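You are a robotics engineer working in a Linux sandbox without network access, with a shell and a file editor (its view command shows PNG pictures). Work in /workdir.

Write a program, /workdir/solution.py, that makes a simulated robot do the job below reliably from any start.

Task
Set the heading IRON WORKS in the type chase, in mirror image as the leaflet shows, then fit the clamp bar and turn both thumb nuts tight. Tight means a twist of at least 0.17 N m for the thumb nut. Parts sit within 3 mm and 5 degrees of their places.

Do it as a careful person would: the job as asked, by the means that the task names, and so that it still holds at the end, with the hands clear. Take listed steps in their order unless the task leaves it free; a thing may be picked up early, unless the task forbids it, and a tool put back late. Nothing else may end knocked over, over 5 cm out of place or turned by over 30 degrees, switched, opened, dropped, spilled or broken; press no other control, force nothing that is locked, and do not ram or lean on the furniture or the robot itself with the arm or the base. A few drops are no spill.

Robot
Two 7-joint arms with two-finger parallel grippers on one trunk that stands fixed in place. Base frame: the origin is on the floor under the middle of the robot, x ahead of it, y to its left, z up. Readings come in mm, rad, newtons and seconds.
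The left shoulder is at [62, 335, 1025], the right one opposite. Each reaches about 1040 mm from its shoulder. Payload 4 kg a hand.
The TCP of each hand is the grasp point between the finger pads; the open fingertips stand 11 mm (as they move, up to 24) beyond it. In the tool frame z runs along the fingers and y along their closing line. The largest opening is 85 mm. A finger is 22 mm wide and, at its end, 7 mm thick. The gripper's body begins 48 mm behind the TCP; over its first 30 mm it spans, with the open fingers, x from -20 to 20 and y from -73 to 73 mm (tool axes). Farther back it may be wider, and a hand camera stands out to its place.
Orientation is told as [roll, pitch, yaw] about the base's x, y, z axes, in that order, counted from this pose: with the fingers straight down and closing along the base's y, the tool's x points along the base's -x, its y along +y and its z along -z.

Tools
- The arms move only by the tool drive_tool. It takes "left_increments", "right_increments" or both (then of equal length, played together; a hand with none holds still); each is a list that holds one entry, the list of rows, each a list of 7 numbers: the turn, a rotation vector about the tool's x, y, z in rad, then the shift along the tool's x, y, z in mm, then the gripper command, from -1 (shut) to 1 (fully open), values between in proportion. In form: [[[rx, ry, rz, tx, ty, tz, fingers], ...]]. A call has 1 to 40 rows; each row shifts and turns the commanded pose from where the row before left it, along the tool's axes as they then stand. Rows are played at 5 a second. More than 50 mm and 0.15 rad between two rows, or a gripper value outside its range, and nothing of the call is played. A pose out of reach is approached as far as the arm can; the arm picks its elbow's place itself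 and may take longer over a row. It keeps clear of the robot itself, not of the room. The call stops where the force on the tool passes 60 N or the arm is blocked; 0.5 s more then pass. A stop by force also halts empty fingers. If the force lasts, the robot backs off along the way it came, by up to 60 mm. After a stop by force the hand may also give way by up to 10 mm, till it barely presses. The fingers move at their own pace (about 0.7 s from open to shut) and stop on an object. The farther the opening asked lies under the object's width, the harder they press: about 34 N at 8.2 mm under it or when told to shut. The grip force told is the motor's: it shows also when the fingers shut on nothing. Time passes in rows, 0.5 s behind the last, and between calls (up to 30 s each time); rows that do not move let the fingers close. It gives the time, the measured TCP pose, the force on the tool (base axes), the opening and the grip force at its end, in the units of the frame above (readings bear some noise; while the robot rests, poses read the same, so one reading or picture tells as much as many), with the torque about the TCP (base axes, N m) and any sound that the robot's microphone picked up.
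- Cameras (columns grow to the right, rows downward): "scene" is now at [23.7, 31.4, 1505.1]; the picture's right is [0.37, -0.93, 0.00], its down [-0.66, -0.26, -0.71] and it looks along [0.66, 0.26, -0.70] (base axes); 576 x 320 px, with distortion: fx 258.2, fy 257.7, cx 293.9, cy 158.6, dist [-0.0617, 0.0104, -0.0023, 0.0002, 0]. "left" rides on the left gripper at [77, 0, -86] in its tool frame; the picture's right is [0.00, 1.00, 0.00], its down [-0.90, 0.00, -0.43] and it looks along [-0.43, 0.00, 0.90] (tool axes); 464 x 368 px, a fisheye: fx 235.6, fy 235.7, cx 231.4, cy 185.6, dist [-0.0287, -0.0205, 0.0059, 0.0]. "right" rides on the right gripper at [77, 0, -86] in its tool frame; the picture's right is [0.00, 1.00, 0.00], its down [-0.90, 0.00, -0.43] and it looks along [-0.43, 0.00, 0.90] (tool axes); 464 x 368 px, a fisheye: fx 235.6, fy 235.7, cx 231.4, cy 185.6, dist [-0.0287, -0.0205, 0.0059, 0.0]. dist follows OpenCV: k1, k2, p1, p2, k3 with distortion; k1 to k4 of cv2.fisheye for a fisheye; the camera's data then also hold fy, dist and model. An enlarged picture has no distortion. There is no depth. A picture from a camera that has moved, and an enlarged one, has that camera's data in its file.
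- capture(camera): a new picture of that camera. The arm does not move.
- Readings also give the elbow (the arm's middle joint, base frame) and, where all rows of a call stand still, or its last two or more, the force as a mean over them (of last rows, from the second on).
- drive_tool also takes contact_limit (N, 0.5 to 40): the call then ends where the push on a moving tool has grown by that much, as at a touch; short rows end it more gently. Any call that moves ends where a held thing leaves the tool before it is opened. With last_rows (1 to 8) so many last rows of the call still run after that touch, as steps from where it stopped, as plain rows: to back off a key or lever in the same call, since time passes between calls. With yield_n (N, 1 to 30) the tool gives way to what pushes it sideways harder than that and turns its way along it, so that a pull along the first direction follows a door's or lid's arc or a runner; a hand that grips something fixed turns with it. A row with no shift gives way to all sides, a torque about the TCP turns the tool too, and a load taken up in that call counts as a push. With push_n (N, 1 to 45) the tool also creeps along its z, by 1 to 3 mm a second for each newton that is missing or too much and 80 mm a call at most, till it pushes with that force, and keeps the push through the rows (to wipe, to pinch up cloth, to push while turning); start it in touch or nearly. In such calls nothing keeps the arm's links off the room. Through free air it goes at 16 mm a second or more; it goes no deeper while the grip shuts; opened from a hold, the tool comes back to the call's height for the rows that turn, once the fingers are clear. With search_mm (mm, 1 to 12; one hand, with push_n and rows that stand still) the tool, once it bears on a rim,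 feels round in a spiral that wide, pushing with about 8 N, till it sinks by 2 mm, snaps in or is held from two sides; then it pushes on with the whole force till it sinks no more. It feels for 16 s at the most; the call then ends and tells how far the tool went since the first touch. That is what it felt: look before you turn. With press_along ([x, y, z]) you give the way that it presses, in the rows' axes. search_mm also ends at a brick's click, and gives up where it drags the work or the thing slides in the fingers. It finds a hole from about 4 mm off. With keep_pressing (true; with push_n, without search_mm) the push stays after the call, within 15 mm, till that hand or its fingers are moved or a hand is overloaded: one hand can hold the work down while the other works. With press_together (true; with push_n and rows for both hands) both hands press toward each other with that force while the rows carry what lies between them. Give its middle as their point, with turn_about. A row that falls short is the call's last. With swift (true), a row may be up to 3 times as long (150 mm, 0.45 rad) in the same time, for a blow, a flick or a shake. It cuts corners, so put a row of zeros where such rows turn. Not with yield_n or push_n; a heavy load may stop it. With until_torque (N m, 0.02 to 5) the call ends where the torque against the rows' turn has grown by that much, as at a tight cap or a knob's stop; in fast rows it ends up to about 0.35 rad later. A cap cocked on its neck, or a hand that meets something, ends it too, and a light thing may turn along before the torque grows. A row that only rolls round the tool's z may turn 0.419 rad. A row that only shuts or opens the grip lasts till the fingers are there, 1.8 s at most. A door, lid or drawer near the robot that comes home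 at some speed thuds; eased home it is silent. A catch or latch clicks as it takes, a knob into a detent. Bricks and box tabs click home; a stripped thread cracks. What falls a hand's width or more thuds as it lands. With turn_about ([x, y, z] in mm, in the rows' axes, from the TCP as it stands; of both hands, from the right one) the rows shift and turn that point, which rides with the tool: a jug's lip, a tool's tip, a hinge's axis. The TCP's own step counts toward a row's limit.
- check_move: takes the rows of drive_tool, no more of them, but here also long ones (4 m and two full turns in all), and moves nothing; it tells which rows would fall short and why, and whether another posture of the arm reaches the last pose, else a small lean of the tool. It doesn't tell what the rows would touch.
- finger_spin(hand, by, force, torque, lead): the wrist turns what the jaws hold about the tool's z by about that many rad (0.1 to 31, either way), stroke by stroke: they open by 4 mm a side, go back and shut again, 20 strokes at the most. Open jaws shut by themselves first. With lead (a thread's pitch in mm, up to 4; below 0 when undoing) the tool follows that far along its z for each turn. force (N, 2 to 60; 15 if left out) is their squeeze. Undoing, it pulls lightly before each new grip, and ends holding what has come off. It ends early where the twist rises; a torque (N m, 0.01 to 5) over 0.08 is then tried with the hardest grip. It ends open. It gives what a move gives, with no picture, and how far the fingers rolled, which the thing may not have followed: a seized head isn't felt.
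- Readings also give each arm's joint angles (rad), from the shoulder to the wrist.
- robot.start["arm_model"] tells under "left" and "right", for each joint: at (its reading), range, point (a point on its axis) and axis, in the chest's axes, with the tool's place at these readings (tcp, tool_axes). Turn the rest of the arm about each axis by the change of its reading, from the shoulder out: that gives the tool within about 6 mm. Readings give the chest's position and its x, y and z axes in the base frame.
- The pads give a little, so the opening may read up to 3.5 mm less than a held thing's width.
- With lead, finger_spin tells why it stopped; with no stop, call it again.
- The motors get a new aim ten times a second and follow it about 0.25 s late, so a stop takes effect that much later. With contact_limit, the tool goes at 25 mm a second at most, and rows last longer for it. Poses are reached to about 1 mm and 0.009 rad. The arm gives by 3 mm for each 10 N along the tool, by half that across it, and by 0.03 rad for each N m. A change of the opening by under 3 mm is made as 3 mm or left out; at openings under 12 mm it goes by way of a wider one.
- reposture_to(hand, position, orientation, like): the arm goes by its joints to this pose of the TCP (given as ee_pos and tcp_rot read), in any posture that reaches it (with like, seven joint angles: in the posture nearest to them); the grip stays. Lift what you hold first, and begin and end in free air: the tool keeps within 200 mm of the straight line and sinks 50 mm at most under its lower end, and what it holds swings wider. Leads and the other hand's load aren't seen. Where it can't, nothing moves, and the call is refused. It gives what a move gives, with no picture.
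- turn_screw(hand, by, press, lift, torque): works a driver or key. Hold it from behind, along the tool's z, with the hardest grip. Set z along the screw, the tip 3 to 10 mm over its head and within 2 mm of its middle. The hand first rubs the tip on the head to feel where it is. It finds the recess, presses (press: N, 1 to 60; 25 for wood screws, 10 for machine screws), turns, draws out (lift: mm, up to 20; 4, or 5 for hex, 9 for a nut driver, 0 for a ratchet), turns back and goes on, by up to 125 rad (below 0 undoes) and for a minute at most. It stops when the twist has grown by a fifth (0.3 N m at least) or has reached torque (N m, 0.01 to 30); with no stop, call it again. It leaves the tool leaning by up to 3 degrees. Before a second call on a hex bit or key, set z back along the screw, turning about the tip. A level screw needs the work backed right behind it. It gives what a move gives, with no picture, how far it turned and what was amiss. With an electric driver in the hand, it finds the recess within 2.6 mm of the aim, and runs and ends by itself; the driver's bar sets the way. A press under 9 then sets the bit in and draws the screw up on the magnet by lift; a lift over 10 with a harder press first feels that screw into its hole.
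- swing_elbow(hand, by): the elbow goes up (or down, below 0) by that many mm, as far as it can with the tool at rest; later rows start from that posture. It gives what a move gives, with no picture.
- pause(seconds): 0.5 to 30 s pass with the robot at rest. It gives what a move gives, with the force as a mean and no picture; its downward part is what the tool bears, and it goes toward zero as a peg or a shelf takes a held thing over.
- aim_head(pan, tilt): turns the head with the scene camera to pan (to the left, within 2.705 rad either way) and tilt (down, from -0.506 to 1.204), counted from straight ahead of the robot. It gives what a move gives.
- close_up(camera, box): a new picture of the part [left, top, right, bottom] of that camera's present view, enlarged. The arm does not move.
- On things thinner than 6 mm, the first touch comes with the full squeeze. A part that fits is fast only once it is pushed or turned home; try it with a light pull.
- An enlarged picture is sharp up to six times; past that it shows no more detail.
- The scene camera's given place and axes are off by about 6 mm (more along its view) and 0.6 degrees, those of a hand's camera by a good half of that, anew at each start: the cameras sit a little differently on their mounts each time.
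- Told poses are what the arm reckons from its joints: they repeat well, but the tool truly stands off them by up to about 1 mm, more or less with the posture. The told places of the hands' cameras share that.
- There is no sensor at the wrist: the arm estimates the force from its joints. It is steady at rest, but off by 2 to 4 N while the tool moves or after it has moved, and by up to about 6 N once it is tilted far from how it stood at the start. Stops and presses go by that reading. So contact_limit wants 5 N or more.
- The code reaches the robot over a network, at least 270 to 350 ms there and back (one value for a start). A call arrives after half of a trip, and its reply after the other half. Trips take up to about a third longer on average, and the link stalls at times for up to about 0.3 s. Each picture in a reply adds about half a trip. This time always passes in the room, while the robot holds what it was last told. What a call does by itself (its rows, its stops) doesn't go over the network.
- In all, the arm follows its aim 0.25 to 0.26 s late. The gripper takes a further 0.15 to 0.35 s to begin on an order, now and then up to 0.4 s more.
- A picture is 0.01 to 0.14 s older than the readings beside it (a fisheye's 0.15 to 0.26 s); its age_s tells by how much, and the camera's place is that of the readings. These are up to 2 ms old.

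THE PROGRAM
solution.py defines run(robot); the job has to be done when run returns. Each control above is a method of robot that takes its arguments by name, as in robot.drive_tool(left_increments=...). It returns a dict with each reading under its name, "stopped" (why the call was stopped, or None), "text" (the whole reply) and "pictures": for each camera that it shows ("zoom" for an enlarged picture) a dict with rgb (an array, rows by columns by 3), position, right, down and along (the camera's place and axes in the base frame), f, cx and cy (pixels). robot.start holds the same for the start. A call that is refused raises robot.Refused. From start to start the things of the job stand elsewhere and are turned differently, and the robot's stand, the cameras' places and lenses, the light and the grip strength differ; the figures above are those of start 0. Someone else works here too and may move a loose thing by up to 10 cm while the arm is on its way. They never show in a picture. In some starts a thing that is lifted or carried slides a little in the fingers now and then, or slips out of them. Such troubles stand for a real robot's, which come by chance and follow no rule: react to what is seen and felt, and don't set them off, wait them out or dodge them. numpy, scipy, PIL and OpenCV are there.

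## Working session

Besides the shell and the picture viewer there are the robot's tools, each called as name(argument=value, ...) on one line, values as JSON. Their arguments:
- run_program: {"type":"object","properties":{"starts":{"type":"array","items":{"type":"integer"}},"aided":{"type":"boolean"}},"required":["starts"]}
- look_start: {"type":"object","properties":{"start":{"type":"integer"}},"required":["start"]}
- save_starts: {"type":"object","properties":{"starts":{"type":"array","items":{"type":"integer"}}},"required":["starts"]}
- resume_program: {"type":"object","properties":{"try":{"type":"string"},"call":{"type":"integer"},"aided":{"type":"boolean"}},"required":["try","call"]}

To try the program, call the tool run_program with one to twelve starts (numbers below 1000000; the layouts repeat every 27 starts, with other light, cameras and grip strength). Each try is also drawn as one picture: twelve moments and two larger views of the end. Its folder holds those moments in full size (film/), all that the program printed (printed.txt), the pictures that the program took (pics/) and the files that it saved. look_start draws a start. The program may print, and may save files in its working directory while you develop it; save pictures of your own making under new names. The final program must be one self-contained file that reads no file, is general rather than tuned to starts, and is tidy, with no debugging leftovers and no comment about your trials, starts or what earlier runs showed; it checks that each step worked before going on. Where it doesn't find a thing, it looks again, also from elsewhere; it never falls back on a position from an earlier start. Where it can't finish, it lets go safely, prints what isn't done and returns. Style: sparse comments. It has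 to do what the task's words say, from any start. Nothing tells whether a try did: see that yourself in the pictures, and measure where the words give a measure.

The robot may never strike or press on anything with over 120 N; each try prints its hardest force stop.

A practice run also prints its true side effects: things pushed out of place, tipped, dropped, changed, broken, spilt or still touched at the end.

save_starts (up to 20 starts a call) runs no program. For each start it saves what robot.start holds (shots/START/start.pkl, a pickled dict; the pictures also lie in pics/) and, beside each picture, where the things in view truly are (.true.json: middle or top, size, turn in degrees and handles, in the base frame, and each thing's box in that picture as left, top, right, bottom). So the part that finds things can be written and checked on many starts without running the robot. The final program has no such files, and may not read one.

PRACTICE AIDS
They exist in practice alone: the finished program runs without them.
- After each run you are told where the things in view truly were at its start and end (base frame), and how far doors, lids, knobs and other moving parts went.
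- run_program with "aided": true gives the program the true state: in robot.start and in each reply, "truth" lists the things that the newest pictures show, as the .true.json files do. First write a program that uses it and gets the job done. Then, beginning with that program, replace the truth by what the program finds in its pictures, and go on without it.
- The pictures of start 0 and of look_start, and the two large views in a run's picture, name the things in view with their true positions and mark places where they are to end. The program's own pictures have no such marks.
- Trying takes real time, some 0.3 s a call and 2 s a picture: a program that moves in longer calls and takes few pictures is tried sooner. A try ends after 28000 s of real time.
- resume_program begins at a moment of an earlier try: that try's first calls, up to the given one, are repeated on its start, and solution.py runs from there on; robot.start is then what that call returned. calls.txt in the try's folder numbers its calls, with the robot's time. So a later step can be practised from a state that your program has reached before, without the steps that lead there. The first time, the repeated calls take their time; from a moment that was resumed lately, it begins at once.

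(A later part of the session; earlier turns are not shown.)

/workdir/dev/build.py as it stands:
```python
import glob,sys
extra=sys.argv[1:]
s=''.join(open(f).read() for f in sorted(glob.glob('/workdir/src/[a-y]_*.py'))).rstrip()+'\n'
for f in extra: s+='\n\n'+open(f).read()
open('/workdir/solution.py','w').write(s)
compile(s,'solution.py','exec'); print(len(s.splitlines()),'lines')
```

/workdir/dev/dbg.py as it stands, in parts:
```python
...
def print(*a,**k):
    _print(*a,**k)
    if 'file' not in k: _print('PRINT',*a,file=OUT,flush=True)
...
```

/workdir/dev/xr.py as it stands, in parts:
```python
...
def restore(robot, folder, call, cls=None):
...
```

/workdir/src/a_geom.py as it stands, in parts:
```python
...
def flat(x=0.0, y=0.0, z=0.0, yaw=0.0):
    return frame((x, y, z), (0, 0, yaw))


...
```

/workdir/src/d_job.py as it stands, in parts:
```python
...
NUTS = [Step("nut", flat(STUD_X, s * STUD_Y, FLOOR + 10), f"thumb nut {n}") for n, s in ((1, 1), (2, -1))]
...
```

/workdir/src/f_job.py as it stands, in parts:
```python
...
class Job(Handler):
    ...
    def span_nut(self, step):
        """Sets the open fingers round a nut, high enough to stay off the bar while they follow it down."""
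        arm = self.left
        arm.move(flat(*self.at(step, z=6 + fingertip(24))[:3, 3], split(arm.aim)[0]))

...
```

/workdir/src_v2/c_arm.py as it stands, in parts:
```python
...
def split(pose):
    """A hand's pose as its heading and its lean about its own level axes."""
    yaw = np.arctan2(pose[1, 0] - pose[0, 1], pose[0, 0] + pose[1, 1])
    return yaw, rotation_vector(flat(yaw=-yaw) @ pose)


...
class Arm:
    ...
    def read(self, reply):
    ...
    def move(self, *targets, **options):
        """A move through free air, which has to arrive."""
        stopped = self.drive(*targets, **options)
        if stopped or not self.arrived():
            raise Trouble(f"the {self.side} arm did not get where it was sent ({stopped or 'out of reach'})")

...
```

resume_program(try="018_start110", call=286)

```text
start 110: the program ran to its end; ended at 836 s after 28 calls; force stops 0; side effects: none; picture: runs/019_start110/film.png
truly, at the start (base frame, mm): type chase middle [719.0, 187.0, 755.0], turned -92.0 degrees; spacing block middle [561.0, 183.0, 749.0], turned -156.0 degrees; letter i block middle [579.0, 408.0, 752.0], turned -131.0 degrees; letter r block middle [587.0, 669.0, 752.0], turned -99.0 degrees; letter o block middle [739.0, -100.0, 752.0], turned -106.0 degrees; letter n block middle [587.0, 242.0, 752.0], turned -70.0 degrees; spacing block middle [535.0, 328.0, 749.0], turned 107.0 degrees; letter w block middle [589.0, 15.0, 752.0], turned 148.0 degrees; letter o block middle [772.0, 443.0, 752.0], turned 75.0 degrees; letter r block middle [726.0, 389.0, 752.0], turned 103.0 degrees; letter k block middle [798.0, 47.0, 752.0], turned 79.0 degrees; letter s block middle [689.0, 465.0, 752.0], turned 0.0 degrees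; clamp bar middle [562.0, -104.0, 745.0], turned -21.0 degrees; thumb nut middle [700.0, 23.0, 746.0], turned 107.0 degrees; thumb nut middle [681.0, 331.0, 746.0], turned -14.0 degrees; letter e block middle [690.0, 560.0, 752.0], turned -90.0 degrees
truly, at the end (base frame, mm): type chase middle [715.0, 189.0, 755.0], turned -92.0 degrees; spacing block middle [736.0, 112.0, 759.0], turned 88.0 degrees; letter i block middle [736.0, 128.0, 762.0], turned -92.0 degrees; letter r block middle [692.0, 177.0, 762.0], turned -92.0 degrees; letter o block middle [692.0, 153.0, 762.0], turned 88.0 degrees; letter n block middle [738.0, 197.0, 762.0], turned 89.0 degrees; spacing block middle [738.0, 221.0, 759.0], turned 88.0 degrees; letter w block middle [690.0, 122.0, 762.0], turned -92.0 degrees; letter o block middle [737.0, 170.0, 762.0], turned 89.0 degrees; letter r block middle [737.0, 146.0, 762.0], turned -92.0 degrees; letter k block middle [693.0, 200.0, 762.0], turned -91.0 degrees; letter s block middle [693.0, 222.0, 762.0], turned -92.0 degrees; clamp bar middle [717.0, 256.0, 755.0], turned -91.0 degrees; thumb nut middle [747.0, 262.0, 766.0], turned 113.0 degrees; thumb nut middle [681.0, 331.0, 746.0], turned -14.0 degrees; type leaflet middle [966.0, 474.0, 873.0], turned -91.0 degrees
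.2, 789.6]
left_tcp_rot: [0.004, -0.008, -0.44]
left_ft_force: [-1.0, 0.6, 0.8]
left_mean force: [-0.83, 0.59, 0.84]
left_ft_torque: [-0.03, -0.11, 0.31]
left_opening: 35.7
left_finger_force: 0.2
left_joint angles: [-0.178, 1.534, -1.758, 0.7, 1.695, 1.71, 3.067]
left_elbow: [471.1, 417.0, 1046.0]
right_ee_pos: [391.2, -502.6, 1059.2]
right_tcp_rot: [0.0, 0.002, 2.67]
right_ft_force: [0.5, -1.3, -2.0]
right_mean force: [0.51, -1.33, -1.98]
right_ft_torque: [0.29, -0.13, 0.09]
right_opening: 34.0
right_finger_force: 0.0
right_joint angles: [0.197, 0.188, 0.831, 1.662, -0.143, 1.353, 0.183]
right_elbow: [143.9, -320.9, 1437.0]
chest position: [-0.0, -0.1, 1024.9]
chest axes: [[1.0, 0.0, 0.0], [0.0, 1.0, 0.0], [0.0, 0.0, 1.0]]
head pan, tilt: [0.274, 0.873]
fingers rolled: 10.472
strokes: 7
shut 23.5 26.4 [-0.21  0.02  0.24] 1.595
  [-0.22, 0.02, 0.31] 1.625 [-2.0, 0.8, 0.7]
  [-0.04, 0.2, 0.31] 1.676 [-1.6, -0.1, 0.9]
  [-0.1, 0.15, 0.43] 1.707 [-1.5, 0.0, 0.9]
  [-0.15, -0.19, 0.11] 1.751 [-1.4, -0.2, 0.8]
  [-0.23, 0.06, 0.33] 1.792 [-1.0, -0.1, 0.9]
  [-0.16, 0.05, 0.28] 1.833 [-0.9, 0.2, 1.1]
  [-0.16, 0.14, 0.08] 1.878 [-1.0, 0.2, 1.6]
  [-0.29, 0.19, -0.12] 1.918 [-0.3, 0.8, 1.7]
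clock: 820.4
left_ee_pos: [746.8, 262.8, 790.1]
left_tcp_rot: [0.002, -0.007, 0.582]
left_ft_force: [-1.0, 0.3, 1.7]
left_mean force: [-1.07, 0.25, 1.64]
left_ft_torque: [-0.2, -0.05, 0.18]
left_opening: 35.7
left_finger_force: 0.0
left_joint angles: [-0.162, 1.524, -1.728, 0.665, 1.672, 1.702, 2.061]
left_elbow: [471.9, 410.0, 1051.2]
right_ee_pos: [391.2, -502.6, 1059.2]
right_tcp_rot: [0.0, 0.002, 2.67]
right_ft_force: [0.3, -1.2, -2.2]
right_mean force: [0.15, -1.24, -2.25]
right_ft_torque: [0.28, -0.16, 0.13]
right_opening: 34.0
right_finger_force: 0.0
right_joint angles: [0.197, 0.188, 0.831, 1.662, -0.143, 1.353, 0.183]
right_elbow: [144.1, -321.1, 1437.0]
chest position: [-0.0, -0.1, 1024.9]
chest axes: [[1.0, 0.0, 0.0], [0.0, 1.0, 0.0], [0.0, 0.0, 1.0]]
head pan, tilt: [0.274, 0.873]
fingers rolled: 0.017
strokes: 2
stopped: the twist at the wrist rose to the torque asked for
shut 23.5 26.8 [-0.17  0.16  0.13] 2.073
  [-0.29, 0.09, 0.32] 2.101 [-0.4, 0.4, 1.6]
  [-0.31, 0.18, 0.36] 2.149 [-1.7, 0.8, 1.9]
  [-0.14, 0.17, 0.25] 2.187 [-1.4, 1.1, 1.9]
  [-0.21, 0.01, 0.3] 2.229 [-1.2, 1.0, 1.9]
  [-0.18, 0.09, 0.11] 2.271 [-0.8, 0.8, 2.0]
  [-0.17, 0.14, 0.19] 2.311 [-0.6, 0.1, 2.0]
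  [-0.13, 0.14, 0.15] 2.349 [-0.5, 0.6, 1.4]
  [-0.4, 0.05, 0.11] 2.388 [-0.8, 0.8, 1.3]
```

```bash
cd /workdir && cat > dev/x2.py <<'EOF'
def run(robot):
    j=restore(robot,'018_start110',286); arm=j.left; step=NUTS[0]
    def truth():
        r=robot.capture(camera='left'); return [t for t in r['truth'] if t['name']=='thumb nut' and t['centre'][2]>760]
    print(truth())
    for tq in (.05,.05,.08,.12,.17,.22,.3,.3,.4,.6):
        j.span_nut(step)
        r=robot.finger_spin(hand='left',by=25,force=20,torque=tq,lead=1.25); arm.read(r); arm.aim,arm.gap=arm.pose,arm.opening
        print(tq,r['clock'],r['fingers rolled'],r['strokes'],r['stopped'],arm.roll,[(t['yaw'],t['centre'][2]) for t in truth()])
        if arm.roll>2.5: arm.move(arm.aim@flat(yaw=1.5))
EOF
python dev/build.py dev/xr.py dev/x2.py
```

```text
1963 lines
```

resume_program(try="018_start110", call=286, aided=true)

```text
start 110: the program ran to its end; ended at 1039 s after 32 calls; force stops 0; side effects: none; picture: runs/020_start110/film.png
truly, at the start (base frame, mm): type chase middle [719.0, 187.0, 755.0], turned -92.0 degrees; spacing block middle [561.0, 183.0, 749.0], turned -156.0 degrees; letter i block middle [579.0, 408.0, 752.0], turned -131.0 degrees; letter r block middle [587.0, 669.0, 752.0], turned -99.0 degrees; letter o block middle [739.0, -100.0, 752.0], turned -106.0 degrees; letter n block middle [587.0, 242.0, 752.0], turned -70.0 degrees; spacing block middle [535.0, 328.0, 749.0], turned 107.0 degrees; letter w block middle [589.0, 15.0, 752.0], turned 148.0 degrees; letter o block middle [772.0, 443.0, 752.0], turned 75.0 degrees; letter r block middle [726.0, 389.0, 752.0], turned 103.0 degrees; letter k block middle [798.0, 47.0, 752.0], turned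 79.0 degrees; letter s block middle [689.0, 465.0, 752.0], turned 0.0 degrees; clamp bar middle [562.0, -104.0, 745.0], turned -21.0 degrees; thumb nut middle [700.0, 23.0, 746.0], turned 107.0 degrees; thumb nut middle [681.0, 331.0, 746.0], turned -14.0 degrees; letter e block middle [690.0, 560.0, 752.0], turned -90.0 degrees
truly, at the end (base frame, mm): type chase middle [715.0, 189.0, 755.0], turned -92.0 degrees; spacing block middle [736.0, 112.0, 759.0], turned 88.0 degrees; letter i block middle [736.0, 128.0, 762.0], turned -92.0 degrees; letter r block middle [692.0, 177.0, 762.0], turned -92.0 degrees; letter o block middle [692.0, 153.0, 762.0], turned 88.0 degrees; letter n block middle [738.0, 197.0, 762.0], turned 89.0 degrees; spacing block middle [738.0, 221.0, 759.0], turned 88.0 degrees; letter w block middle [690.0, 122.0, 762.0], turned -92.0 degrees; letter o block middle [737.0, 170.0, 762.0], turned 89.0 degrees; letter r block middle [737.0, 146.0, 762.0], turned -92.0 degrees; letter k block middle [693.0, 200.0, 762.0], turned -91.0 degrees; letter s block middle [693.0, 222.0, 762.0], turned -92.0 degrees; clamp bar middle [717.0, 256.0, 755.0], turned -91.0 degrees; thumb nut middle [747.0, 263.0, 766.0], turned 109.0 degrees; thumb nut middle [681.0, 331.0, 746.0], turned -14.0 degrees; type leaflet middle [966.0, 474.0, 873.0], turned -91.0 degrees
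[{'name': 'thumb nut', 'centre': [747.0, 262.0, 767.0], 'size': [24.0, 24.0, 12.0], 'yaw': 139.0, 'tilt': 0, 'foot_top_z': [761.0, 773.0]}]
0.05 763.1 6.283 5 the twist at the wrist rose to the torque asked for -0.056 [(133.0, 766.0)]
0.05 776.8 0.0 2 the twist at the wrist rose to the torque asked for -0.054 [(132.0, 766.0)]
0.08 790.8 0.035 2 the twist at the wrist rose to the torque asked for -0.012 [(130.0, 766.0)]
0.12 804.5 0.035 2 the twist at the wrist rose to the torque asked for 0.075 [(125.0, 766.0)]
0.17 818.3 0.035 2 the twist at the wrist rose to the torque asked for 0.195 [(118.0, 766.0)]
0.22 832.3 0.035 2 the twist at the wrist rose to the torque asked for 0.276 [(116.0, 766.0)]
0.3 888.3 7.261 7 the twist at the wrist rose to the torque asked for 1.325 [(113.0, 766.0)]
0.3 936.4 5.725 5 the twist at the wrist rose to the torque asked for 0.864 [(112.0, 766.0)]
0.4 967.9 2.042 4 it turns too hard, or the strokes slip, at about 0.34 N m 0.017 [(111.0, 766.0)]
0.6 1037.9 9.372 8 it turns too hard, or the strokes slip, at about 0.39 N m 0.613 [(109.0, 766.0)]
```

```bash
cd /workdir && cat > solution.py <<'EOF'
def run(robot):
    r=robot.drive_tool(left_increments=[[[0,0,0,0,0,0,-1]]*3],right_increments=[[[0,0,0,0,0,0,-1]]*3])
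    r=robot.pause(seconds=1)
    print(r['left_finger_force'],r['right_finger_force'])
EOF
```

```text
(no output)
```

run_program(starts=[108,109,110,112,113,114,118,120,125,133,37,52], aided=true)

```text
start 108: the program ran to its end; ended at 4 s after 2 calls; force stops 0; side effects: none; picture: runs/021_start108/film.png
truly, at the start (base frame, mm): type chase middle [728.0, 260.0, 755.0], turned -93.0 degrees; spacing block middle [608.0, -182.0, 749.0], turned 52.0 degrees; letter i block middle [795.0, 419.0, 752.0], turned 180.0 degrees; letter r block middle [836.0, 339.0, 752.0], turned 110.0 degrees; letter o block middle [670.0, -93.0, 752.0], turned 45.0 degrees; letter n block middle [622.0, 582.0, 752.0], turned -44.0 degrees; spacing block middle [547.0, 389.0, 749.0], turned -17.0 degrees; letter w block middle [814.0, 82.0, 752.0], turned -60.0 degrees; letter o block middle [557.0, 306.0, 752.0], turned -17.0 degrees; letter r block middle [671.0, 414.0, 752.0], turned -118.0 degrees; letter k block middle [604.0, 218.0, 752.0], turned 41.0 degrees; letter s block middle [629.0, 156.0, 752.0], turned 85.0 degrees; clamp bar middle [689.0, 9.0, 745.0], turned -10.0 degrees; thumb nut middle [604.0, 354.0, 746.0], turned 87.0 degrees; thumb nut middle [631.0, 94.0, 746.0], turned -62.0 degrees; letter e block middle [690.0, 560.0, 752.0], turned -90.0 degrees
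truly, at the end (base frame, mm): type chase middle [728.0, 260.0, 755.0], turned -93.0 degrees; spacing block middle [608.0, -182.0, 749.0], turned 52.0 degrees; letter i block middle [795.0, 419.0, 752.0], turned 180.0 degrees; letter r block middle [836.0, 339.0, 752.0], turned 110.0 degrees; letter o block middle [670.0, -93.0, 752.0], turned 45.0 degrees; letter n block middle [622.0, 582.0, 752.0], turned -44.0 degrees; spacing block middle [547.0, 389.0, 749.0], turned -17.0 degrees; letter w block middle [814.0, 82.0, 752.0], turned -60.0 degrees; letter o block middle [557.0, 306.0, 752.0], turned -17.0 degrees; letter r block middle [671.0, 414.0, 752.0], turned -118.0 degrees; letter k block middle [604.0, 218.0, 752.0], turned 41.0 degrees; letter s block middle [629.0, 156.0, 752.0], turned 85.0 degrees; clamp bar middle [689.0, 9.0, 745.0], turned -10.0 degrees; thumb nut middle [604.0, 354.0, 746.0], turned 87.0 degrees; thumb nut middle [631.0, 94.0, 746.0], turned -62.0 degrees; letter e block middle [690.0, 560.0, 752.0], turned -90.0 degrees
31.5 28.2

start 109: the program ran to its end; ended at 4 s after 2 calls; force stops 0; side effects: none; picture: runs/021_start109/film.png
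truly, at the start (base frame, mm): type chase middle [732.0, 279.0, 755.0], turned -81.0 degrees; spacing block middle [568.0, 13.0, 749.0], turned 99.0 degrees; letter i block middle [713.0, 443.0, 752.0], turned 105.0 degrees; letter r block middle [599.0, 333.0, 752.0], turned 172.0 degrees; letter o block middle [793.0, 105.0, 752.0], turned -148.0 degrees; letter n block middle [544.0, 412.0, 752.0], turned -20.0 degrees; spacing block middle [599.0, 500.0, 749.0], turned 167.0 degrees; letter w block middle [619.0, 195.0, 752.0], turned -106.0 degrees; letter o block middle [714.0, 643.0, 752.0], turned -34.0 degrees; letter r block middle [531.0, 243.0, 752.0], turned -130.0 degrees; letter k block middle [689.0, 0.0, 752.0], turned 76.0 degrees; letter s block middle [775.0, 507.0, 752.0], turned 36.0 degrees; clamp bar middle [571.0, 104.0, 745.0], turned 71.0 degrees; thumb nut middle [659.0, -105.0, 746.0], turned 101.0 degrees; thumb nut middle [611.0, 262.0, 746.0], turned -52.0 degrees; letter e block middle [690.0, 560.0, 752.0], turned -90.0 degrees
truly, at the end (base frame, mm): type chase middle [732.0, 279.0, 755.0], turned -81.0 degrees; spacing block middle [568.0, 13.0, 749.0], turned 99.0 degrees; letter i block middle [713.0, 443.0, 752.0], turned 105.0 degrees; letter r block middle [599.0, 333.0, 752.0], turned 172.0 degrees; letter o block middle [793.0, 105.0, 752.0], turned -148.0 degrees; letter n block middle [544.0, 412.0, 752.0], turned -20.0 degrees; spacing block middle [599.0, 500.0, 749.0], turned 167.0 degrees; letter w block middle [619.0, 195.0, 752.0], turned -106.0 degrees; letter o block middle [714.0, 643.0, 752.0], turned -34.0 degrees; letter r block middle [531.0, 243.0, 752.0], turned -130.0 degrees; letter k block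 middle [689.0, 0.0, 752.0], turned 76.0 degrees; letter s block middle [775.0, 507.0, 752.0], turned 36.0 degrees; clamp bar middle [571.0, 104.0, 745.0], turned 71.0 degrees; thumb nut middle [659.0, -105.0, 746.0], turned 101.0 degrees; thumb nut middle [611.0, 262.0, 746.0], turned -52.0 degrees; letter e block middle [690.0, 560.0, 752.0], turned -90.0 degrees
25.1 25.0

start 110: the program ran to its end; ended at 4 s after 2 calls; force stops 0; side effects: none; picture: runs/021_start110/film.png
truly, at the start (base frame, mm): type chase middle [719.0, 187.0, 755.0], turned -92.0 degrees; spacing block middle [561.0, 183.0, 749.0], turned -156.0 degrees; letter i block middle [579.0, 408.0, 752.0], turned -131.0 degrees; letter r block middle [587.0, 669.0, 752.0], turned -99.0 degrees; letter o block middle [739.0, -100.0, 752.0], turned -106.0 degrees; letter n block middle [587.0, 242.0, 752.0], turned -70.0 degrees; spacing block middle [535.0, 328.0, 749.0], turned 107.0 degrees; letter w block middle [589.0, 15.0, 752.0], turned 148.0 degrees; letter o block middle [772.0, 443.0, 752.0], turned 75.0 degrees; letter r block middle [726.0, 389.0, 752.0], turned 103.0 degrees; letter k block middle [798.0, 47.0, 752.0], turned 79.0 degrees; letter s block middle [689.0, 465.0, 752.0], turned 0.0 degrees; clamp bar middle [562.0, -104.0, 745.0], turned -21.0 degrees; thumb nut middle [700.0, 23.0, 746.0], turned 107.0 degrees; thumb nut middle [681.0, 331.0, 746.0], turned -14.0 degrees; letter e block middle [690.0, 560.0, 752.0], turned -90.0 degrees
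truly, at the end (base frame, mm): type chase middle [719.0, 187.0, 755.0], turned -92.0 degrees; spacing block middle [561.0, 183.0, 749.0], turned -156.0 degrees; letter i block middle [579.0, 408.0, 752.0], turned -131.0 degrees; letter r block middle [587.0, 669.0, 752.0], turned -99.0 degrees; letter o block middle [739.0, -100.0, 752.0], turned -106.0 degrees; letter n block middle [587.0, 242.0, 752.0], turned -70.0 degrees; spacing block middle [535.0, 328.0, 749.0], turned 107.0 degrees; letter w block middle [589.0, 15.0, 752.0], turned 148.0 degrees; letter o block middle [772.0, 443.0, 752.0], turned 75.0 degrees; letter r block middle [726.0, 389.0, 752.0], turned 103.0 degrees; letter k block middle [798.0, 47.0, 752.0], turned 79.0 degrees; letter s block middle [689.0, 465.0, 752.0], turned 0.0 degrees; clamp bar middle [562.0, -104.0, 745.0], turned -21.0 degrees; thumb nut middle [700.0, 23.0, 746.0], turned 107.0 degrees; thumb nut middle [681.0, 331.0, 746.0], turned -14.0 degrees; letter e block middle [690.0, 560.0, 752.0], turned -90.0 degrees
22.2 19.9

start 112: the program ran to its end; ended at 4 s after 2 calls; force stops 0; side effects: none; picture: runs/021_start112/film.png
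truly, at the start (base frame, mm): type chase middle [708.0, 313.0, 755.0], turned -96.0 degrees; spacing block middle [651.0, -7.0, 749.0], turned 1.0 degrees; letter i block middle [711.0, 611.0, 752.0], turned -113.0 degrees; letter r block middle [527.0, 345.0, 752.0], turned 144.0 degrees; letter o block middle [637.0, 72.0, 752.0], turned 63.0 degrees; letter n block middle [813.0, 305.0, 752.0], turned -56.0 degrees; spacing block middle [524.0, 198.0, 749.0], turned -141.0 degrees; letter w block middle [798.0, 37.0, 752.0], turned 65.0 degrees; letter o block middle [830.0, 430.0, 752.0], turned -17.0 degrees; letter r block middle [571.0, 420.0, 752.0], turned -27.0 degrees; letter k block middle [533.0, 85.0, 752.0], turned 159.0 degrees; letter s block middle [770.0, 512.0, 752.0], turned -164.0 degrees; clamp bar middle [615.0, -133.0, 745.0], turned 166.0 degrees; thumb nut middle [686.0, 45.0, 746.0], turned 100.0 degrees; thumb nut middle [741.0, 88.0, 746.0], turned -18.0 degrees; letter e block middle [690.0, 560.0, 752.0], turned -90.0 degrees
truly, at the end (base frame, mm): type chase middle [708.0, 313.0, 755.0], turned -96.0 degrees; spacing block middle [651.0, -7.0, 749.0], turned 1.0 degrees; letter i block middle [711.0, 611.0, 752.0], turned -113.0 degrees; letter r block middle [527.0, 345.0, 752.0], turned 144.0 degrees; letter o block middle [637.0, 72.0, 752.0], turned 63.0 degrees; letter n block middle [813.0, 305.0, 752.0], turned -56.0 degrees; spacing block middle [524.0, 198.0, 749.0], turned -141.0 degrees; letter w block middle [798.0, 37.0, 752.0], turned 65.0 degrees; letter o block middle [830.0, 430.0, 752.0], turned -17.0 degrees; letter r block middle [571.0, 420.0, 752.0], turned -27.0 degrees; letter k block middle [533.0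, 85.0, 752.0], turned 159.0 degrees; letter s block middle [770.0, 512.0, 752.0], turned -164.0 degrees; clamp bar middle [615.0, -133.0, 745.0], turned 166.0 degrees; thumb nut middle [686.0, 45.0, 746.0], turned 100.0 degrees; thumb nut middle [741.0, 88.0, 746.0], turned -18.0 degrees; letter e block middle [690.0, 560.0, 752.0], turned -90.0 degrees
15.0 18.1

start 113: the program ran to its end; ended at 4 s after 2 calls; force stops 0; side effects: none; picture: runs/021_start113/film.png
truly, at the start (base frame, mm): type chase middle [721.0, 173.0, 755.0], turned -91.0 degrees; spacing block middle [819.0, 15.0, 749.0], turned 57.0 degrees; letter i block middle [746.0, 497.0, 752.0], turned -91.0 degrees; letter r block middle [580.0, 653.0, 752.0], turned -6.0 degrees; letter o block middle [709.0, -175.0, 752.0], turned 64.0 degrees; letter n block middle [740.0, 418.0, 752.0], turned 31.0 degrees; spacing block middle [609.0, 451.0, 749.0], turned 36.0 degrees; letter w block middle [627.0, 311.0, 752.0], turned -156.0 degrees; letter o block middle [593.0, 234.0, 752.0], turned -73.0 degrees; letter r block middle [651.0, 373.0, 752.0], turned -36.0 degrees; letter k block middle [559.0, 337.0, 752.0], turned 145.0 degrees; letter s block middle [746.0, 349.0, 752.0], turned 9.0 degrees; clamp bar middle [657.0, -33.0, 745.0], turned 23.0 degrees; thumb nut middle [820.0, 296.0, 746.0], turned -80.0 degrees; thumb nut middle [595.0, -122.0, 746.0], turned 14.0 degrees; chalk pack middle [670.0, -515.0, 750.0], turned 0.0 degrees
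truly, at the end (base frame, mm): type chase middle [721.0, 173.0, 755.0], turned -91.0 degrees; spacing block middle [819.0, 15.0, 749.0], turned 57.0 degrees; letter i block middle [746.0, 497.0, 752.0], turned -91.0 degrees; letter r block middle [580.0, 653.0, 752.0], turned -6.0 degrees; letter o block middle [709.0, -175.0, 752.0], turned 64.0 degrees; letter n block middle [740.0, 418.0, 752.0], turned 31.0 degrees; spacing block middle [609.0, 451.0, 749.0], turned 36.0 degrees; letter w block middle [627.0, 311.0, 752.0], turned -156.0 degrees; letter o block middle [593.0, 234.0, 752.0], turned -73.0 degrees; letter r block middle [651.0, 373.0, 752.0], turned -36.0 degrees; letter k block middle [559.0, 337.0, 752.0], turned 145.0 degrees; letter s block middle [746.0, 349.0, 752.0], turned 9.0 degrees; clamp bar middle [657.0, -33.0, 745.0], turned 23.0 degrees; thumb nut middle [820.0, 296.0, 746.0], turned -80.0 degrees; thumb nut middle [595.0, -122.0, 746.0], turned 14.0 degrees; chalk pack middle [670.0, -515.0, 750.0], turned 0.0 degrees
28.1 25.7

start 114: the program ran to its end; ended at 4 s after 2 calls; force stops 0; side effects: none; picture: runs/021_start114/film.png
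truly, at the start (base frame, mm): type chase middle [694.0, 283.0, 755.0], turned 93.0 degrees; spacing block middle [820.0, 5.0, 749.0], turned -117.0 degrees; letter i block middle [802.0, 415.0, 752.0], turned 86.0 degrees; letter r block middle [713.0, 427.0, 752.0], turned 65.0 degrees; letter o block middle [622.0, -36.0, 752.0], turned -65.0 degrees; letter n block middle [556.0, 368.0, 752.0], turned -165.0 degrees; spacing block middle [664.0, 441.0, 749.0], turned -2.0 degrees; letter w block middle [637.0, 72.0, 752.0], turned -125.0 degrees; letter o block middle [688.0, 636.0, 752.0], turned -46.0 degrees; letter r block middle [787.0, 63.0, 752.0], turned -11.0 degrees; letter k block middle [562.0, 305.0, 752.0], turned 160.0 degrees; letter s block middle [683.0, 490.0, 752.0], turned -178.0 degrees; clamp bar middle [719.0, -183.0, 745.0], turned -134.0 degrees; thumb nut middle [658.0, 148.0, 746.0], turned -25.0 degrees; thumb nut middle [566.0, 143.0, 746.0], turned 167.0 degrees; letter e block middle [690.0, 560.0, 752.0], turned -90.0 degrees
truly, at the end (base frame, mm): type chase middle [694.0, 283.0, 755.0], turned 93.0 degrees; spacing block middle [820.0, 5.0, 749.0], turned -117.0 degrees; letter i block middle [802.0, 415.0, 752.0], turned 86.0 degrees; letter r block middle [713.0, 427.0, 752.0], turned 65.0 degrees; letter o block middle [622.0, -36.0, 752.0], turned -65.0 degrees; letter n block middle [556.0, 368.0, 752.0], turned -165.0 degrees; spacing block middle [664.0, 441.0, 749.0], turned -2.0 degrees; letter w block middle [637.0, 72.0, 752.0], turned -125.0 degrees; letter o block middle [688.0, 636.0, 752.0], turned -46.0 degrees; letter r block middle [787.0, 63.0, 752.0], turned -11.0 degrees; letter k block middle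 [562.0, 305.0, 752.0], turned 160.0 degrees; letter s block middle [683.0, 490.0, 752.0], turned -178.0 degrees; clamp bar middle [719.0, -183.0, 745.0], turned -134.0 degrees; thumb nut middle [658.0, 148.0, 746.0], turned -25.0 degrees; thumb nut middle [566.0, 143.0, 746.0], turned 167.0 degrees; letter e block middle [690.0, 560.0, 752.0], turned -90.0 degrees
31.4 35.2

start 118: the program ran to its end; ended at 5 s after 2 calls; force stops 0; side effects: none; picture: runs/021_start118/film.png
truly, at the start (base frame, mm): type chase middle [739.0, 213.0, 755.0], turned -175.0 degrees; spacing block middle [595.0, 141.0, 749.0], turned 83.0 degrees; letter i block middle [601.0, 189.0, 752.0], turned -113.0 degrees; letter r block middle [712.0, 322.0, 752.0], turned 109.0 degrees; letter o block middle [572.0, -47.0, 752.0], turned -114.0 degrees; letter n block middle [747.0, 503.0, 752.0], turned -113.0 degrees; spacing block middle [556.0, 294.0, 749.0], turned 52.0 degrees; letter w block middle [742.0, 47.0, 752.0], turned -37.0 degrees; letter o block middle [728.0, 397.0, 752.0], turned -77.0 degrees; letter r block middle [675.0, 627.0, 752.0], turned -124.0 degrees; letter k block middle [630.0, 349.0, 752.0], turned 100.0 degrees; letter s block middle [590.0, 452.0, 752.0], turned 114.0 degrees; clamp bar middle [680.0, -48.0, 745.0], turned 176.0 degrees; thumb nut middle [618.0, -174.0, 746.0], turned 118.0 degrees; thumb nut middle [622.0, 19.0, 746.0], turned -155.0 degrees; chalk pack middle [670.0, -515.0, 750.0], turned 0.0 degrees
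truly, at the end (base frame, mm): type chase middle [739.0, 213.0, 755.0], turned -175.0 degrees; spacing block middle [595.0, 141.0, 749.0], turned 83.0 degrees; letter i block middle [601.0, 189.0, 752.0], turned -113.0 degrees; letter r block middle [712.0, 322.0, 752.0], turned 109.0 degrees; letter o block middle [572.0, -47.0, 752.0], turned -114.0 degrees; letter n block middle [747.0, 503.0, 752.0], turned -113.0 degrees; spacing block middle [556.0, 294.0, 749.0], turned 52.0 degrees; letter w block middle [742.0, 47.0, 752.0], turned -37.0 degrees; letter o block middle [728.0, 397.0, 752.0], turned -77.0 degrees; letter r block middle [675.0, 627.0, 752.0], turned -124.0 degrees; letter k block middle [630.0, 349.0, 752.0], turned 100.0 degrees; letter s block middle [590.0, 452.0, 752.0], turned 114.0 degrees; clamp bar middle [680.0, -48.0, 745.0], turned 176.0 degrees; thumb nut middle [618.0, -174.0, 746.0], turned 118.0 degrees; thumb nut middle [622.0, 19.0, 746.0], turned -155.0 degrees; chalk pack middle [670.0, -515.0, 750.0], turned 0.0 degrees
25.6 22.6

start 120: the program ran to its end; ended at 4 s after 2 calls; force stops 0; side effects: none; picture: runs/021_start120/film.png
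truly, at the start (base frame, mm): type chase middle [725.0, 237.0, 755.0], turned -21.0 degrees; spacing block middle [634.0, 23.0, 749.0], turned -2.0 degrees; letter i block middle [549.0, 367.0, 752.0], turned 163.0 degrees; letter r block middle [572.0, 196.0, 752.0], turned 147.0 degrees; letter o block middle [685.0, -183.0, 752.0], turned -105.0 degrees; letter n block middle [707.0, 422.0, 752.0], turned -161.0 degrees; spacing block middle [724.0, 367.0, 749.0], turned 178.0 degrees; letter w block middle [619.0, -138.0, 752.0], turned 174.0 degrees; letter o block middle [512.0, 230.0, 752.0], turned -130.0 degrees; letter r block middle [701.0, 79.0, 752.0], turned -162.0 degrees; letter k block middle [581.0, -5.0, 752.0], turned -24.0 degrees; letter s block middle [734.0, 641.0, 752.0], turned 166.0 degrees; clamp bar middle [726.0, -58.0, 745.0], turned 33.0 degrees; thumb nut middle [642.0, 112.0, 746.0], turned 149.0 degrees; thumb nut middle [813.0, -103.0, 746.0], turned 143.0 degrees; letter e block middle [690.0, 560.0, 752.0], turned -90.0 degrees
truly, at the end (base frame, mm): type chase middle [725.0, 237.0, 755.0], turned -21.0 degrees; spacing block middle [634.0, 23.0, 749.0], turned -2.0 degrees; letter i block middle [549.0, 367.0, 752.0], turned 163.0 degrees; letter r block middle [572.0, 196.0, 752.0], turned 147.0 degrees; letter o block middle [685.0, -183.0, 752.0], turned -105.0 degrees; letter n block middle [707.0, 422.0, 752.0], turned -161.0 degrees; spacing block middle [724.0, 367.0, 749.0], turned 178.0 degrees; letter w block middle [619.0, -138.0, 752.0], turned 174.0 degrees; letter o block middle [512.0, 230.0, 752.0], turned -130.0 degrees; letter r block middle [701.0, 79.0, 752.0], turned -162.0 degrees; letter k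 block middle [581.0, -5.0, 752.0], turned -24.0 degrees; letter s block middle [734.0, 641.0, 752.0], turned 166.0 degrees; clamp bar middle [726.0, -58.0, 745.0], turned 33.0 degrees; thumb nut middle [642.0, 112.0, 746.0], turned 149.0 degrees; thumb nut middle [813.0, -103.0, 746.0], turned 143.0 degrees; letter e block middle [690.0, 560.0, 752.0], turned -90.0 degrees
15.6 14.5

start 125: the program ran to its end; ended at 4 s after 2 calls; force stops 0; side effects: none; picture: runs/021_start125/film.png
truly, at the start (base frame, mm): type chase middle [736.0, 137.0, 755.0], turned -75.0 degrees; spacing block middle [777.0, -23.0, 749.0], turned 88.0 degrees; letter i block middle [711.0, 343.0, 752.0], turned 77.0 degrees; letter r block middle [696.0, 492.0, 752.0], turned 0.0 degrees; letter o block middle [705.0, -43.0, 752.0], turned 157.0 degrees; letter n block middle [710.0, 651.0, 752.0], turned 58.0 degrees; spacing block middle [540.0, 203.0, 749.0], turned -170.0 degrees; letter w block middle [573.0, -30.0, 752.0], turned -167.0 degrees; letter o block middle [560.0, 630.0, 752.0], turned 160.0 degrees; letter r block middle [544.0, 484.0, 752.0], turned 134.0 degrees; letter k block middle [603.0, 158.0, 752.0], turned -11.0 degrees; letter s block middle [649.0, 416.0, 752.0], turned -32.0 degrees; clamp bar middle [770.0, -115.0, 745.0], turned -10.0 degrees; thumb nut middle [556.0, 112.0, 746.0], turned 91.0 degrees; thumb nut middle [601.0, 103.0, 746.0], turned 16.0 degrees; letter e block middle [690.0, 560.0, 752.0], turned -90.0 degrees
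truly, at the end (base frame, mm): type chase middle [736.0, 137.0, 755.0], turned -75.0 degrees; spacing block middle [777.0, -23.0, 749.0], turned 88.0 degrees; letter i block middle [711.0, 343.0, 752.0], turned 77.0 degrees; letter r block middle [696.0, 492.0, 752.0], turned 0.0 degrees; letter o block middle [705.0, -43.0, 752.0], turned 157.0 degrees; letter n block middle [710.0, 651.0, 752.0], turned 58.0 degrees; spacing block middle [540.0, 203.0, 749.0], turned -170.0 degrees; letter w block middle [573.0, -30.0, 752.0], turned -167.0 degrees; letter o block middle [560.0, 630.0, 752.0], turned 160.0 degrees; letter r block middle [544.0, 484.0, 752.0], turned 134.0 degrees; letter k block middle [603.0, 158.0, 752.0], turned -11.0 degrees; letter s block middle [649.0, 416.0, 752.0], turned -32.0 degrees; clamp bar middle [770.0, -115.0, 745.0], turned -10.0 degrees; thumb nut middle [556.0, 112.0, 746.0], turned 91.0 degrees; thumb nut middle [601.0, 103.0, 746.0], turned 16.0 degrees; letter e block middle [690.0, 560.0, 752.0], turned -90.0 degrees
28.4 28.1

start 133: the program ran to its end; ended at 4 s after 2 calls; force stops 0; side effects: none; picture: runs/021_start133/film.png
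truly, at the start (base frame, mm): type chase middle [739.0, 184.0, 755.0], turned 174.0 degrees; spacing block middle [612.0, 285.0, 749.0], turned -107.0 degrees; letter i block middle [585.0, 191.0, 752.0], turned -49.0 degrees; letter r block middle [768.0, 305.0, 752.0], turned -134.0 degrees; letter o block middle [735.0, -66.0, 752.0], turned 120.0 degrees; letter n block middle [640.0, 431.0, 752.0], turned -109.0 degrees; spacing block middle [730.0, 377.0, 749.0], turned -118.0 degrees; letter w block middle [724.0, 6.0, 752.0], turned 86.0 degrees; letter o block middle [727.0, 450.0, 752.0], turned -97.0 degrees; letter r block middle [624.0, 540.0, 752.0], turned -113.0 degrees; letter k block middle [587.0, 358.0, 752.0], turned -2.0 degrees; letter s block middle [694.0, 285.0, 752.0], turned -106.0 degrees; clamp bar middle [596.0, -173.0, 745.0], turned 119.0 degrees; thumb nut middle [552.0, -56.0, 746.0], turned 152.0 degrees; thumb nut middle [661.0, -15.0, 746.0], turned 48.0 degrees; letter e block middle [690.0, 560.0, 752.0], turned -90.0 degrees
truly, at the end (base frame, mm): type chase middle [739.0, 184.0, 755.0], turned 174.0 degrees; spacing block middle [612.0, 285.0, 749.0], turned -107.0 degrees; letter i block middle [585.0, 191.0, 752.0], turned -49.0 degrees; letter r block middle [768.0, 305.0, 752.0], turned -134.0 degrees; letter o block middle [735.0, -66.0, 752.0], turned 120.0 degrees; letter n block middle [640.0, 431.0, 752.0], turned -109.0 degrees; spacing block middle [730.0, 377.0, 749.0], turned -118.0 degrees; letter w block middle [724.0, 6.0, 752.0], turned 86.0 degrees; letter o block middle [727.0, 450.0, 752.0], turned -97.0 degrees; letter r block middle [624.0, 540.0, 752.0], turned -113.0 degrees; letter k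 block middle [587.0, 358.0, 752.0], turned -2.0 degrees; letter s block middle [694.0, 285.0, 752.0], turned -106.0 degrees; clamp bar middle [596.0, -173.0, 745.0], turned 119.0 degrees; thumb nut middle [552.0, -56.0, 746.0], turned 152.0 degrees; thumb nut middle [661.0, -15.0, 746.0], turned 48.0 degrees; letter e block middle [690.0, 560.0, 752.0], turned -90.0 degrees
25.0 25.2

start 37: the program ran to its end; ended at 4 s after 2 calls; force stops 0; side effects: none; picture: runs/021_start37/film.png
truly, at the start (base frame, mm): type chase middle [739.0, 213.0, 755.0], turned -175.0 degrees; spacing block middle [595.0, 141.0, 749.0], turned 83.0 degrees; letter i block middle [601.0, 189.0, 752.0], turned -113.0 degrees; letter r block middle [712.0, 322.0, 752.0], turned 109.0 degrees; letter o block middle [572.0, -47.0, 752.0], turned -114.0 degrees; letter n block middle [747.0, 503.0, 752.0], turned -113.0 degrees; spacing block middle [556.0, 294.0, 749.0], turned 52.0 degrees; letter w block middle [742.0, 47.0, 752.0], turned -37.0 degrees; letter o block middle [728.0, 397.0, 752.0], turned -77.0 degrees; letter r block middle [675.0, 627.0, 752.0], turned -124.0 degrees; letter k block middle [630.0, 349.0, 752.0], turned 100.0 degrees; letter s block middle [590.0, 452.0, 752.0], turned 114.0 degrees; clamp bar middle [680.0, -48.0, 745.0], turned 176.0 degrees; thumb nut middle [618.0, -174.0, 746.0], turned 118.0 degrees; thumb nut middle [622.0, 19.0, 746.0], turned -155.0 degrees; chalk pack middle [670.0, -515.0, 750.0], turned 0.0 degrees
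truly, at the end (base frame, mm): type chase middle [739.0, 213.0, 755.0], turned -175.0 degrees; spacing block middle [595.0, 141.0, 749.0], turned 83.0 degrees; letter i block middle [601.0, 189.0, 752.0], turned -113.0 degrees; letter r block middle [712.0, 322.0, 752.0], turned 109.0 degrees; letter o block middle [572.0, -47.0, 752.0], turned -114.0 degrees; letter n block middle [747.0, 503.0, 752.0], turned -113.0 degrees; spacing block middle [556.0, 294.0, 749.0], turned 52.0 degrees; letter w block middle [742.0, 47.0, 752.0], turned -37.0 degrees; letter o block middle [728.0, 397.0, 752.0], turned -77.0 degrees; letter r block middle [675.0, 627.0, 752.0], turned -124.0 degrees; letter k block middle [630.0, 349.0, 752.0], turned 100.0 degrees; letter s block middle [590.0, 452.0, 752.0], turned 114.0 degrees; clamp bar middle [680.0, -48.0, 745.0], turned 176.0 degrees; thumb nut middle [618.0, -174.0, 746.0], turned 118.0 degrees; thumb nut middle [622.0, 19.0, 746.0], turned -155.0 degrees; chalk pack middle [670.0, -515.0, 750.0], turned 0.0 degrees
33.5 33.8

start 52: the program ran to its end; ended at 4 s after 2 calls; force stops 0; side effects: none; picture: runs/021_start52/film.png
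truly, at the start (base frame, mm): type chase middle [739.0, 184.0, 755.0], turned 174.0 degrees; spacing block middle [612.0, 285.0, 749.0], turned -107.0 degrees; letter i block middle [585.0, 191.0, 752.0], turned -49.0 degrees; letter r block middle [768.0, 305.0, 752.0], turned -134.0 degrees; letter o block middle [735.0, -66.0, 752.0], turned 120.0 degrees; letter n block middle [640.0, 431.0, 752.0], turned -109.0 degrees; spacing block middle [730.0, 377.0, 749.0], turned -118.0 degrees; letter w block middle [724.0, 6.0, 752.0], turned 86.0 degrees; letter o block middle [727.0, 450.0, 752.0], turned -97.0 degrees; letter r block middle [624.0, 540.0, 752.0], turned -113.0 degrees; letter k block middle [587.0, 358.0, 752.0], turned -2.0 degrees; letter s block middle [694.0, 285.0, 752.0], turned -106.0 degrees; clamp bar middle [596.0, -173.0, 745.0], turned 119.0 degrees; thumb nut middle [552.0, -56.0, 746.0], turned 152.0 degrees; thumb nut middle [661.0, -15.0, 746.0], turned 48.0 degrees; chalk pack middle [670.0, -515.0, 750.0], turned 0.0 degrees
truly, at the end (base frame, mm): type chase middle [739.0, 184.0, 755.0], turned 174.0 degrees; spacing block middle [612.0, 285.0, 749.0], turned -107.0 degrees; letter i block middle [585.0, 191.0, 752.0], turned -49.0 degrees; letter r block middle [768.0, 305.0, 752.0], turned -134.0 degrees; letter o block middle [735.0, -66.0, 752.0], turned 120.0 degrees; letter n block middle [640.0, 431.0, 752.0], turned -109.0 degrees; spacing block middle [730.0, 377.0, 749.0], turned -118.0 degrees; letter w block middle [724.0, 6.0, 752.0], turned 86.0 degrees; letter o block middle [727.0, 450.0, 752.0], turned -97.0 degrees; letter r block middle [624.0, 540.0, 752.0], turned -113.0 degrees; letter k block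 middle [587.0, 358.0, 752.0], turned -2.0 degrees; letter s block middle [694.0, 285.0, 752.0], turned -106.0 degrees; clamp bar middle [596.0, -173.0, 745.0], turned 119.0 degrees; thumb nut middle [552.0, -56.0, 746.0], turned 152.0 degrees; thumb nut middle [661.0, -15.0, 746.0], turned 48.0 degrees; chalk pack middle [670.0, -515.0, 750.0], turned 0.0 degrees
32.5 31.1
```

```bash
cd /workdir && grep "spin<" runs/018_start112/trace.txt runs/018_start114/trace.txt | cut -c1-220; cat > dev/x2.py <<'EOF'
def run(robot):
    t=robot.start['clock']; weak=abs(t-673.4)<5
    j=restore(robot,*(('018_start112',282) if weak else ('018_start114',298))); arm=j.left; step=NUTS[0]
    def truth():
        r=robot.capture(camera='left'); return [t for t in r['truth'] if t['name']=='thumb nut' and t['centre'][2]>760]
    print(truth())
    for tq in (.05,.05,.08,.12,.17,.22,.3,.3,.4,.4,.6,1.0)[:10 if weak else 12]:
        j.span_nut(step)
        r=robot.finger_spin(hand='left',by=25,force=20,torque=tq,lead=1.25); arm.read(r); arm.aim,arm.gap=arm.pose,arm.opening
        print(tq,r['clock'],r['fingers rolled'],r['strokes'],r['stopped'],arm.roll,[(t['yaw'],t['centre'][2]) for t in truth()],[l for l in r['text'].split('\n') if 'sound' in l or 'heard' in l])
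        if arm.roll>2.5: arm.move(arm.aim@flat(yaw=1.5))
EOF
python dev/build.py dev/xr.py dev/x2.py
```

```text
runs/018_start112/trace.txt:280 spin<run_down<fit_nut l t 600.4 [744.7, 383.1, 791.3] F [1.5, -0.2, 1.5] op 36.4 q7 2.6  fingers rolled=15.359 strokes=6
runs/018_start112/trace.txt:282 spin<run_down<fit_nut l t 673.4 [745.2, 383.3, 786.6] F [0.6, -0.1, 0.8] op 35.6 q7 2.8  fingers rolled=15.882 strokes=6
runs/018_start112/trace.txt:284 spin<run_down<fit_nut l t 744.6 [744.9, 382.8, 789.6] F [0.4, -2.4, 0.2] op 35.6 q7 1.7  fingers rolled=11.414 strokes=6
runs/018_start112/trace.txt:286 spin<run_down<fit_nut l t 795.0 [744.8, 383.2, 789.8] F [1.1, 0.0, 0.3] op 36.0 q7 0.1 it turns too hard, or the strokes slip, at about 0.28 N m fingers rolled=4.328 strokes=6
runs/018_start112/trace.txt:310 spin<run_down<fit_nut l t 894.5 [686.3, 389.4, 792.0] F [0.4, -0.2, 1.2] op 36.0 q7 2.8  fingers rolled=15.708 strokes=6
runs/018_start112/trace.txt:313 spin<run_down<fit_nut l t 971.9 [685.5, 389.1, 788.9] F [0.1, -0.8, 0.9] op 36.0 q7 2.0  fingers rolled=17.977 strokes=6
runs/018_start112/trace.txt:315 spin<run_down<fit_nut l t 1031.4 [685.4, 389.8, 789.5] F [-0.3, 0.3, 0.9] op 36.0 q7 1.6 the twist at the wrist rose to the torque asked for fingers rolled=8.29 strokes=5
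runs/018_start114/trace.txt:296 spin<run_down<fit_nut l t 643.2 [668.7, 207.5, 792.5] F [0.9, 2.5, 0.2] op 35.1 q7 2.8  fingers rolled=15.708 strokes=6
runs/018_start114/trace.txt:298 spin<run_down<fit_nut l t 716.8 [668.1, 207.6, 787.1] F [1.4, 0.9, 2.6] op 35.1 q7 2.8  fingers rolled=15.708 strokes=6
runs/018_start114/trace.txt:301 spin<run_down<fit_nut l t 759.1 [667.7, 207.2, 791.0] F [2.4, 1.1, 1.9] op 35.1 q7 -0.6 the twist at the wrist rose to the torque asked for fingers rolled=6.528 strokes=4
runs/018_start114/trace.txt:315 spin<run_down<fit_nut l t 841.1 [728.0, 210.4, 791.1] F [0.8, 1.7, 1.8] op 35.1 q7 2.8  fingers rolled=15.533 strokes=6
runs/018_start114/trace.txt:317 spin<run_down<fit_nut l t 914.8 [728.1, 210.5, 787.2] F [1.1, 1.3, 1.1] op 35.1 q7 2.8  fingers rolled=15.708 strokes=6
runs/018_start114/trace.txt:319 spin<run_down<fit_nut l t 964.7 [727.9, 210.7, 787.5] F [1.4, 0.3, 1.4] op 35.1 q7 0.4 the twist at the wrist rose to the torque asked for fingers rolled=6.51 strokes=5
1964 lines
```

resume_program(try="018_start112", call=282, aided=true)

```text
start 112: the program ran to its end; ended at 1064 s after 34 calls; force stops 0; side effects: none; picture: runs/022_start112/film.png
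truly, at the start (base frame, mm): type chase middle [708.0, 313.0, 755.0], turned -96.0 degrees; spacing block middle [651.0, -7.0, 749.0], turned 1.0 degrees; letter i block middle [711.0, 611.0, 752.0], turned -113.0 degrees; letter r block middle [527.0, 345.0, 752.0], turned 144.0 degrees; letter o block middle [637.0, 72.0, 752.0], turned 63.0 degrees; letter n block middle [813.0, 305.0, 752.0], turned -56.0 degrees; spacing block middle [524.0, 198.0, 749.0], turned -141.0 degrees; letter w block middle [798.0, 37.0, 752.0], turned 65.0 degrees; letter o block middle [830.0, 430.0, 752.0], turned -17.0 degrees; letter r block middle [571.0, 420.0, 752.0], turned -27.0 degrees; letter k block middle [533.0, 85.0, 752.0], turned 159.0 degrees; letter s block middle [770.0, 512.0, 752.0], turned -164.0 degrees; clamp bar middle [615.0, -133.0, 745.0], turned 166.0 degrees; thumb nut middle [686.0, 45.0, 746.0], turned 100.0 degrees; thumb nut middle [741.0, 88.0, 746.0], turned -18.0 degrees; letter e block middle [690.0, 560.0, 752.0], turned -90.0 degrees
truly, at the end (base frame, mm): type chase middle [708.0, 313.0, 755.0], turned -96.0 degrees; spacing block middle [733.0, 343.0, 759.0], turned 84.0 degrees; letter i block middle [725.0, 251.0, 762.0], turned -96.0 degrees; letter r block middle [727.0, 268.0, 762.0], turned -96.0 degrees; letter o block middle [728.0, 292.0, 762.0], turned -96.0 degrees; letter n block middle [732.0, 319.0, 762.0], turned 84.0 degrees; spacing block middle [723.0, 235.0, 759.0], turned 84.0 degrees; letter w block middle [679.0, 247.0, 762.0], turned -96.0 degrees; letter o block middle [682.0, 278.0, 762.0], turned 84.0 degrees; letter r block middle [684.0, 302.0, 762.0], turned -96.0 degrees; letter k block middle [686.0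, 325.0, 762.0], turned -96.0 degrees; letter s block middle [689.0, 347.0, 762.0], turned -96.0 degrees; clamp bar middle [714.0, 380.0, 755.0], turned -96.0 degrees; thumb nut middle [745.0, 384.0, 766.0], turned 113.0 degrees; thumb nut middle [741.0, 88.0, 746.0], turned -18.0 degrees; letter m block middle [770.0, 560.0, 752.0], turned -90.0 degrees
[{'name': 'thumb nut', 'centre': [745.0, 384.0, 767.0], 'size': [24.0, 24.0, 12.0], 'yaw': 149.0, 'tilt': 0, 'foot_top_z': [761.0, 773.0]}]
0.05 724.9 6.51 5 the twist at the wrist rose to the torque asked for 0.108 [(134.0, 766.0)] []
0.05 738.4 0.0 2 the twist at the wrist rose to the torque asked for 0.113 [(133.0, 766.0)] []
0.08 752.0 0.035 2 the twist at the wrist rose to the torque asked for 0.138 [(132.0, 766.0)] []
0.12 765.7 0.035 2 the twist at the wrist rose to the torque asked for 0.236 [(126.0, 766.0)] []
0.17 779.1 0.035 2 the twist at the wrist rose to the torque asked for 0.349 [(120.0, 766.0)] []
0.22 821.2 4.119 5 the twist at the wrist rose to the torque asked for 0.414 [(119.0, 766.0)] []
0.3 883.8 6.789 8 None 0.894 [(117.0, 766.0)] []
0.3 950.5 11.345 7 None 2.707 [(115.0, 766.0)] []
0.4 998.4 2.827 6 it turns too hard, or the strokes slip, at about 0.29 N m 1.642 [(114.0, 766.0)] []
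0.4 1059.9 7.505 7 None 2.8 [(113.0, 766.0)] []
```

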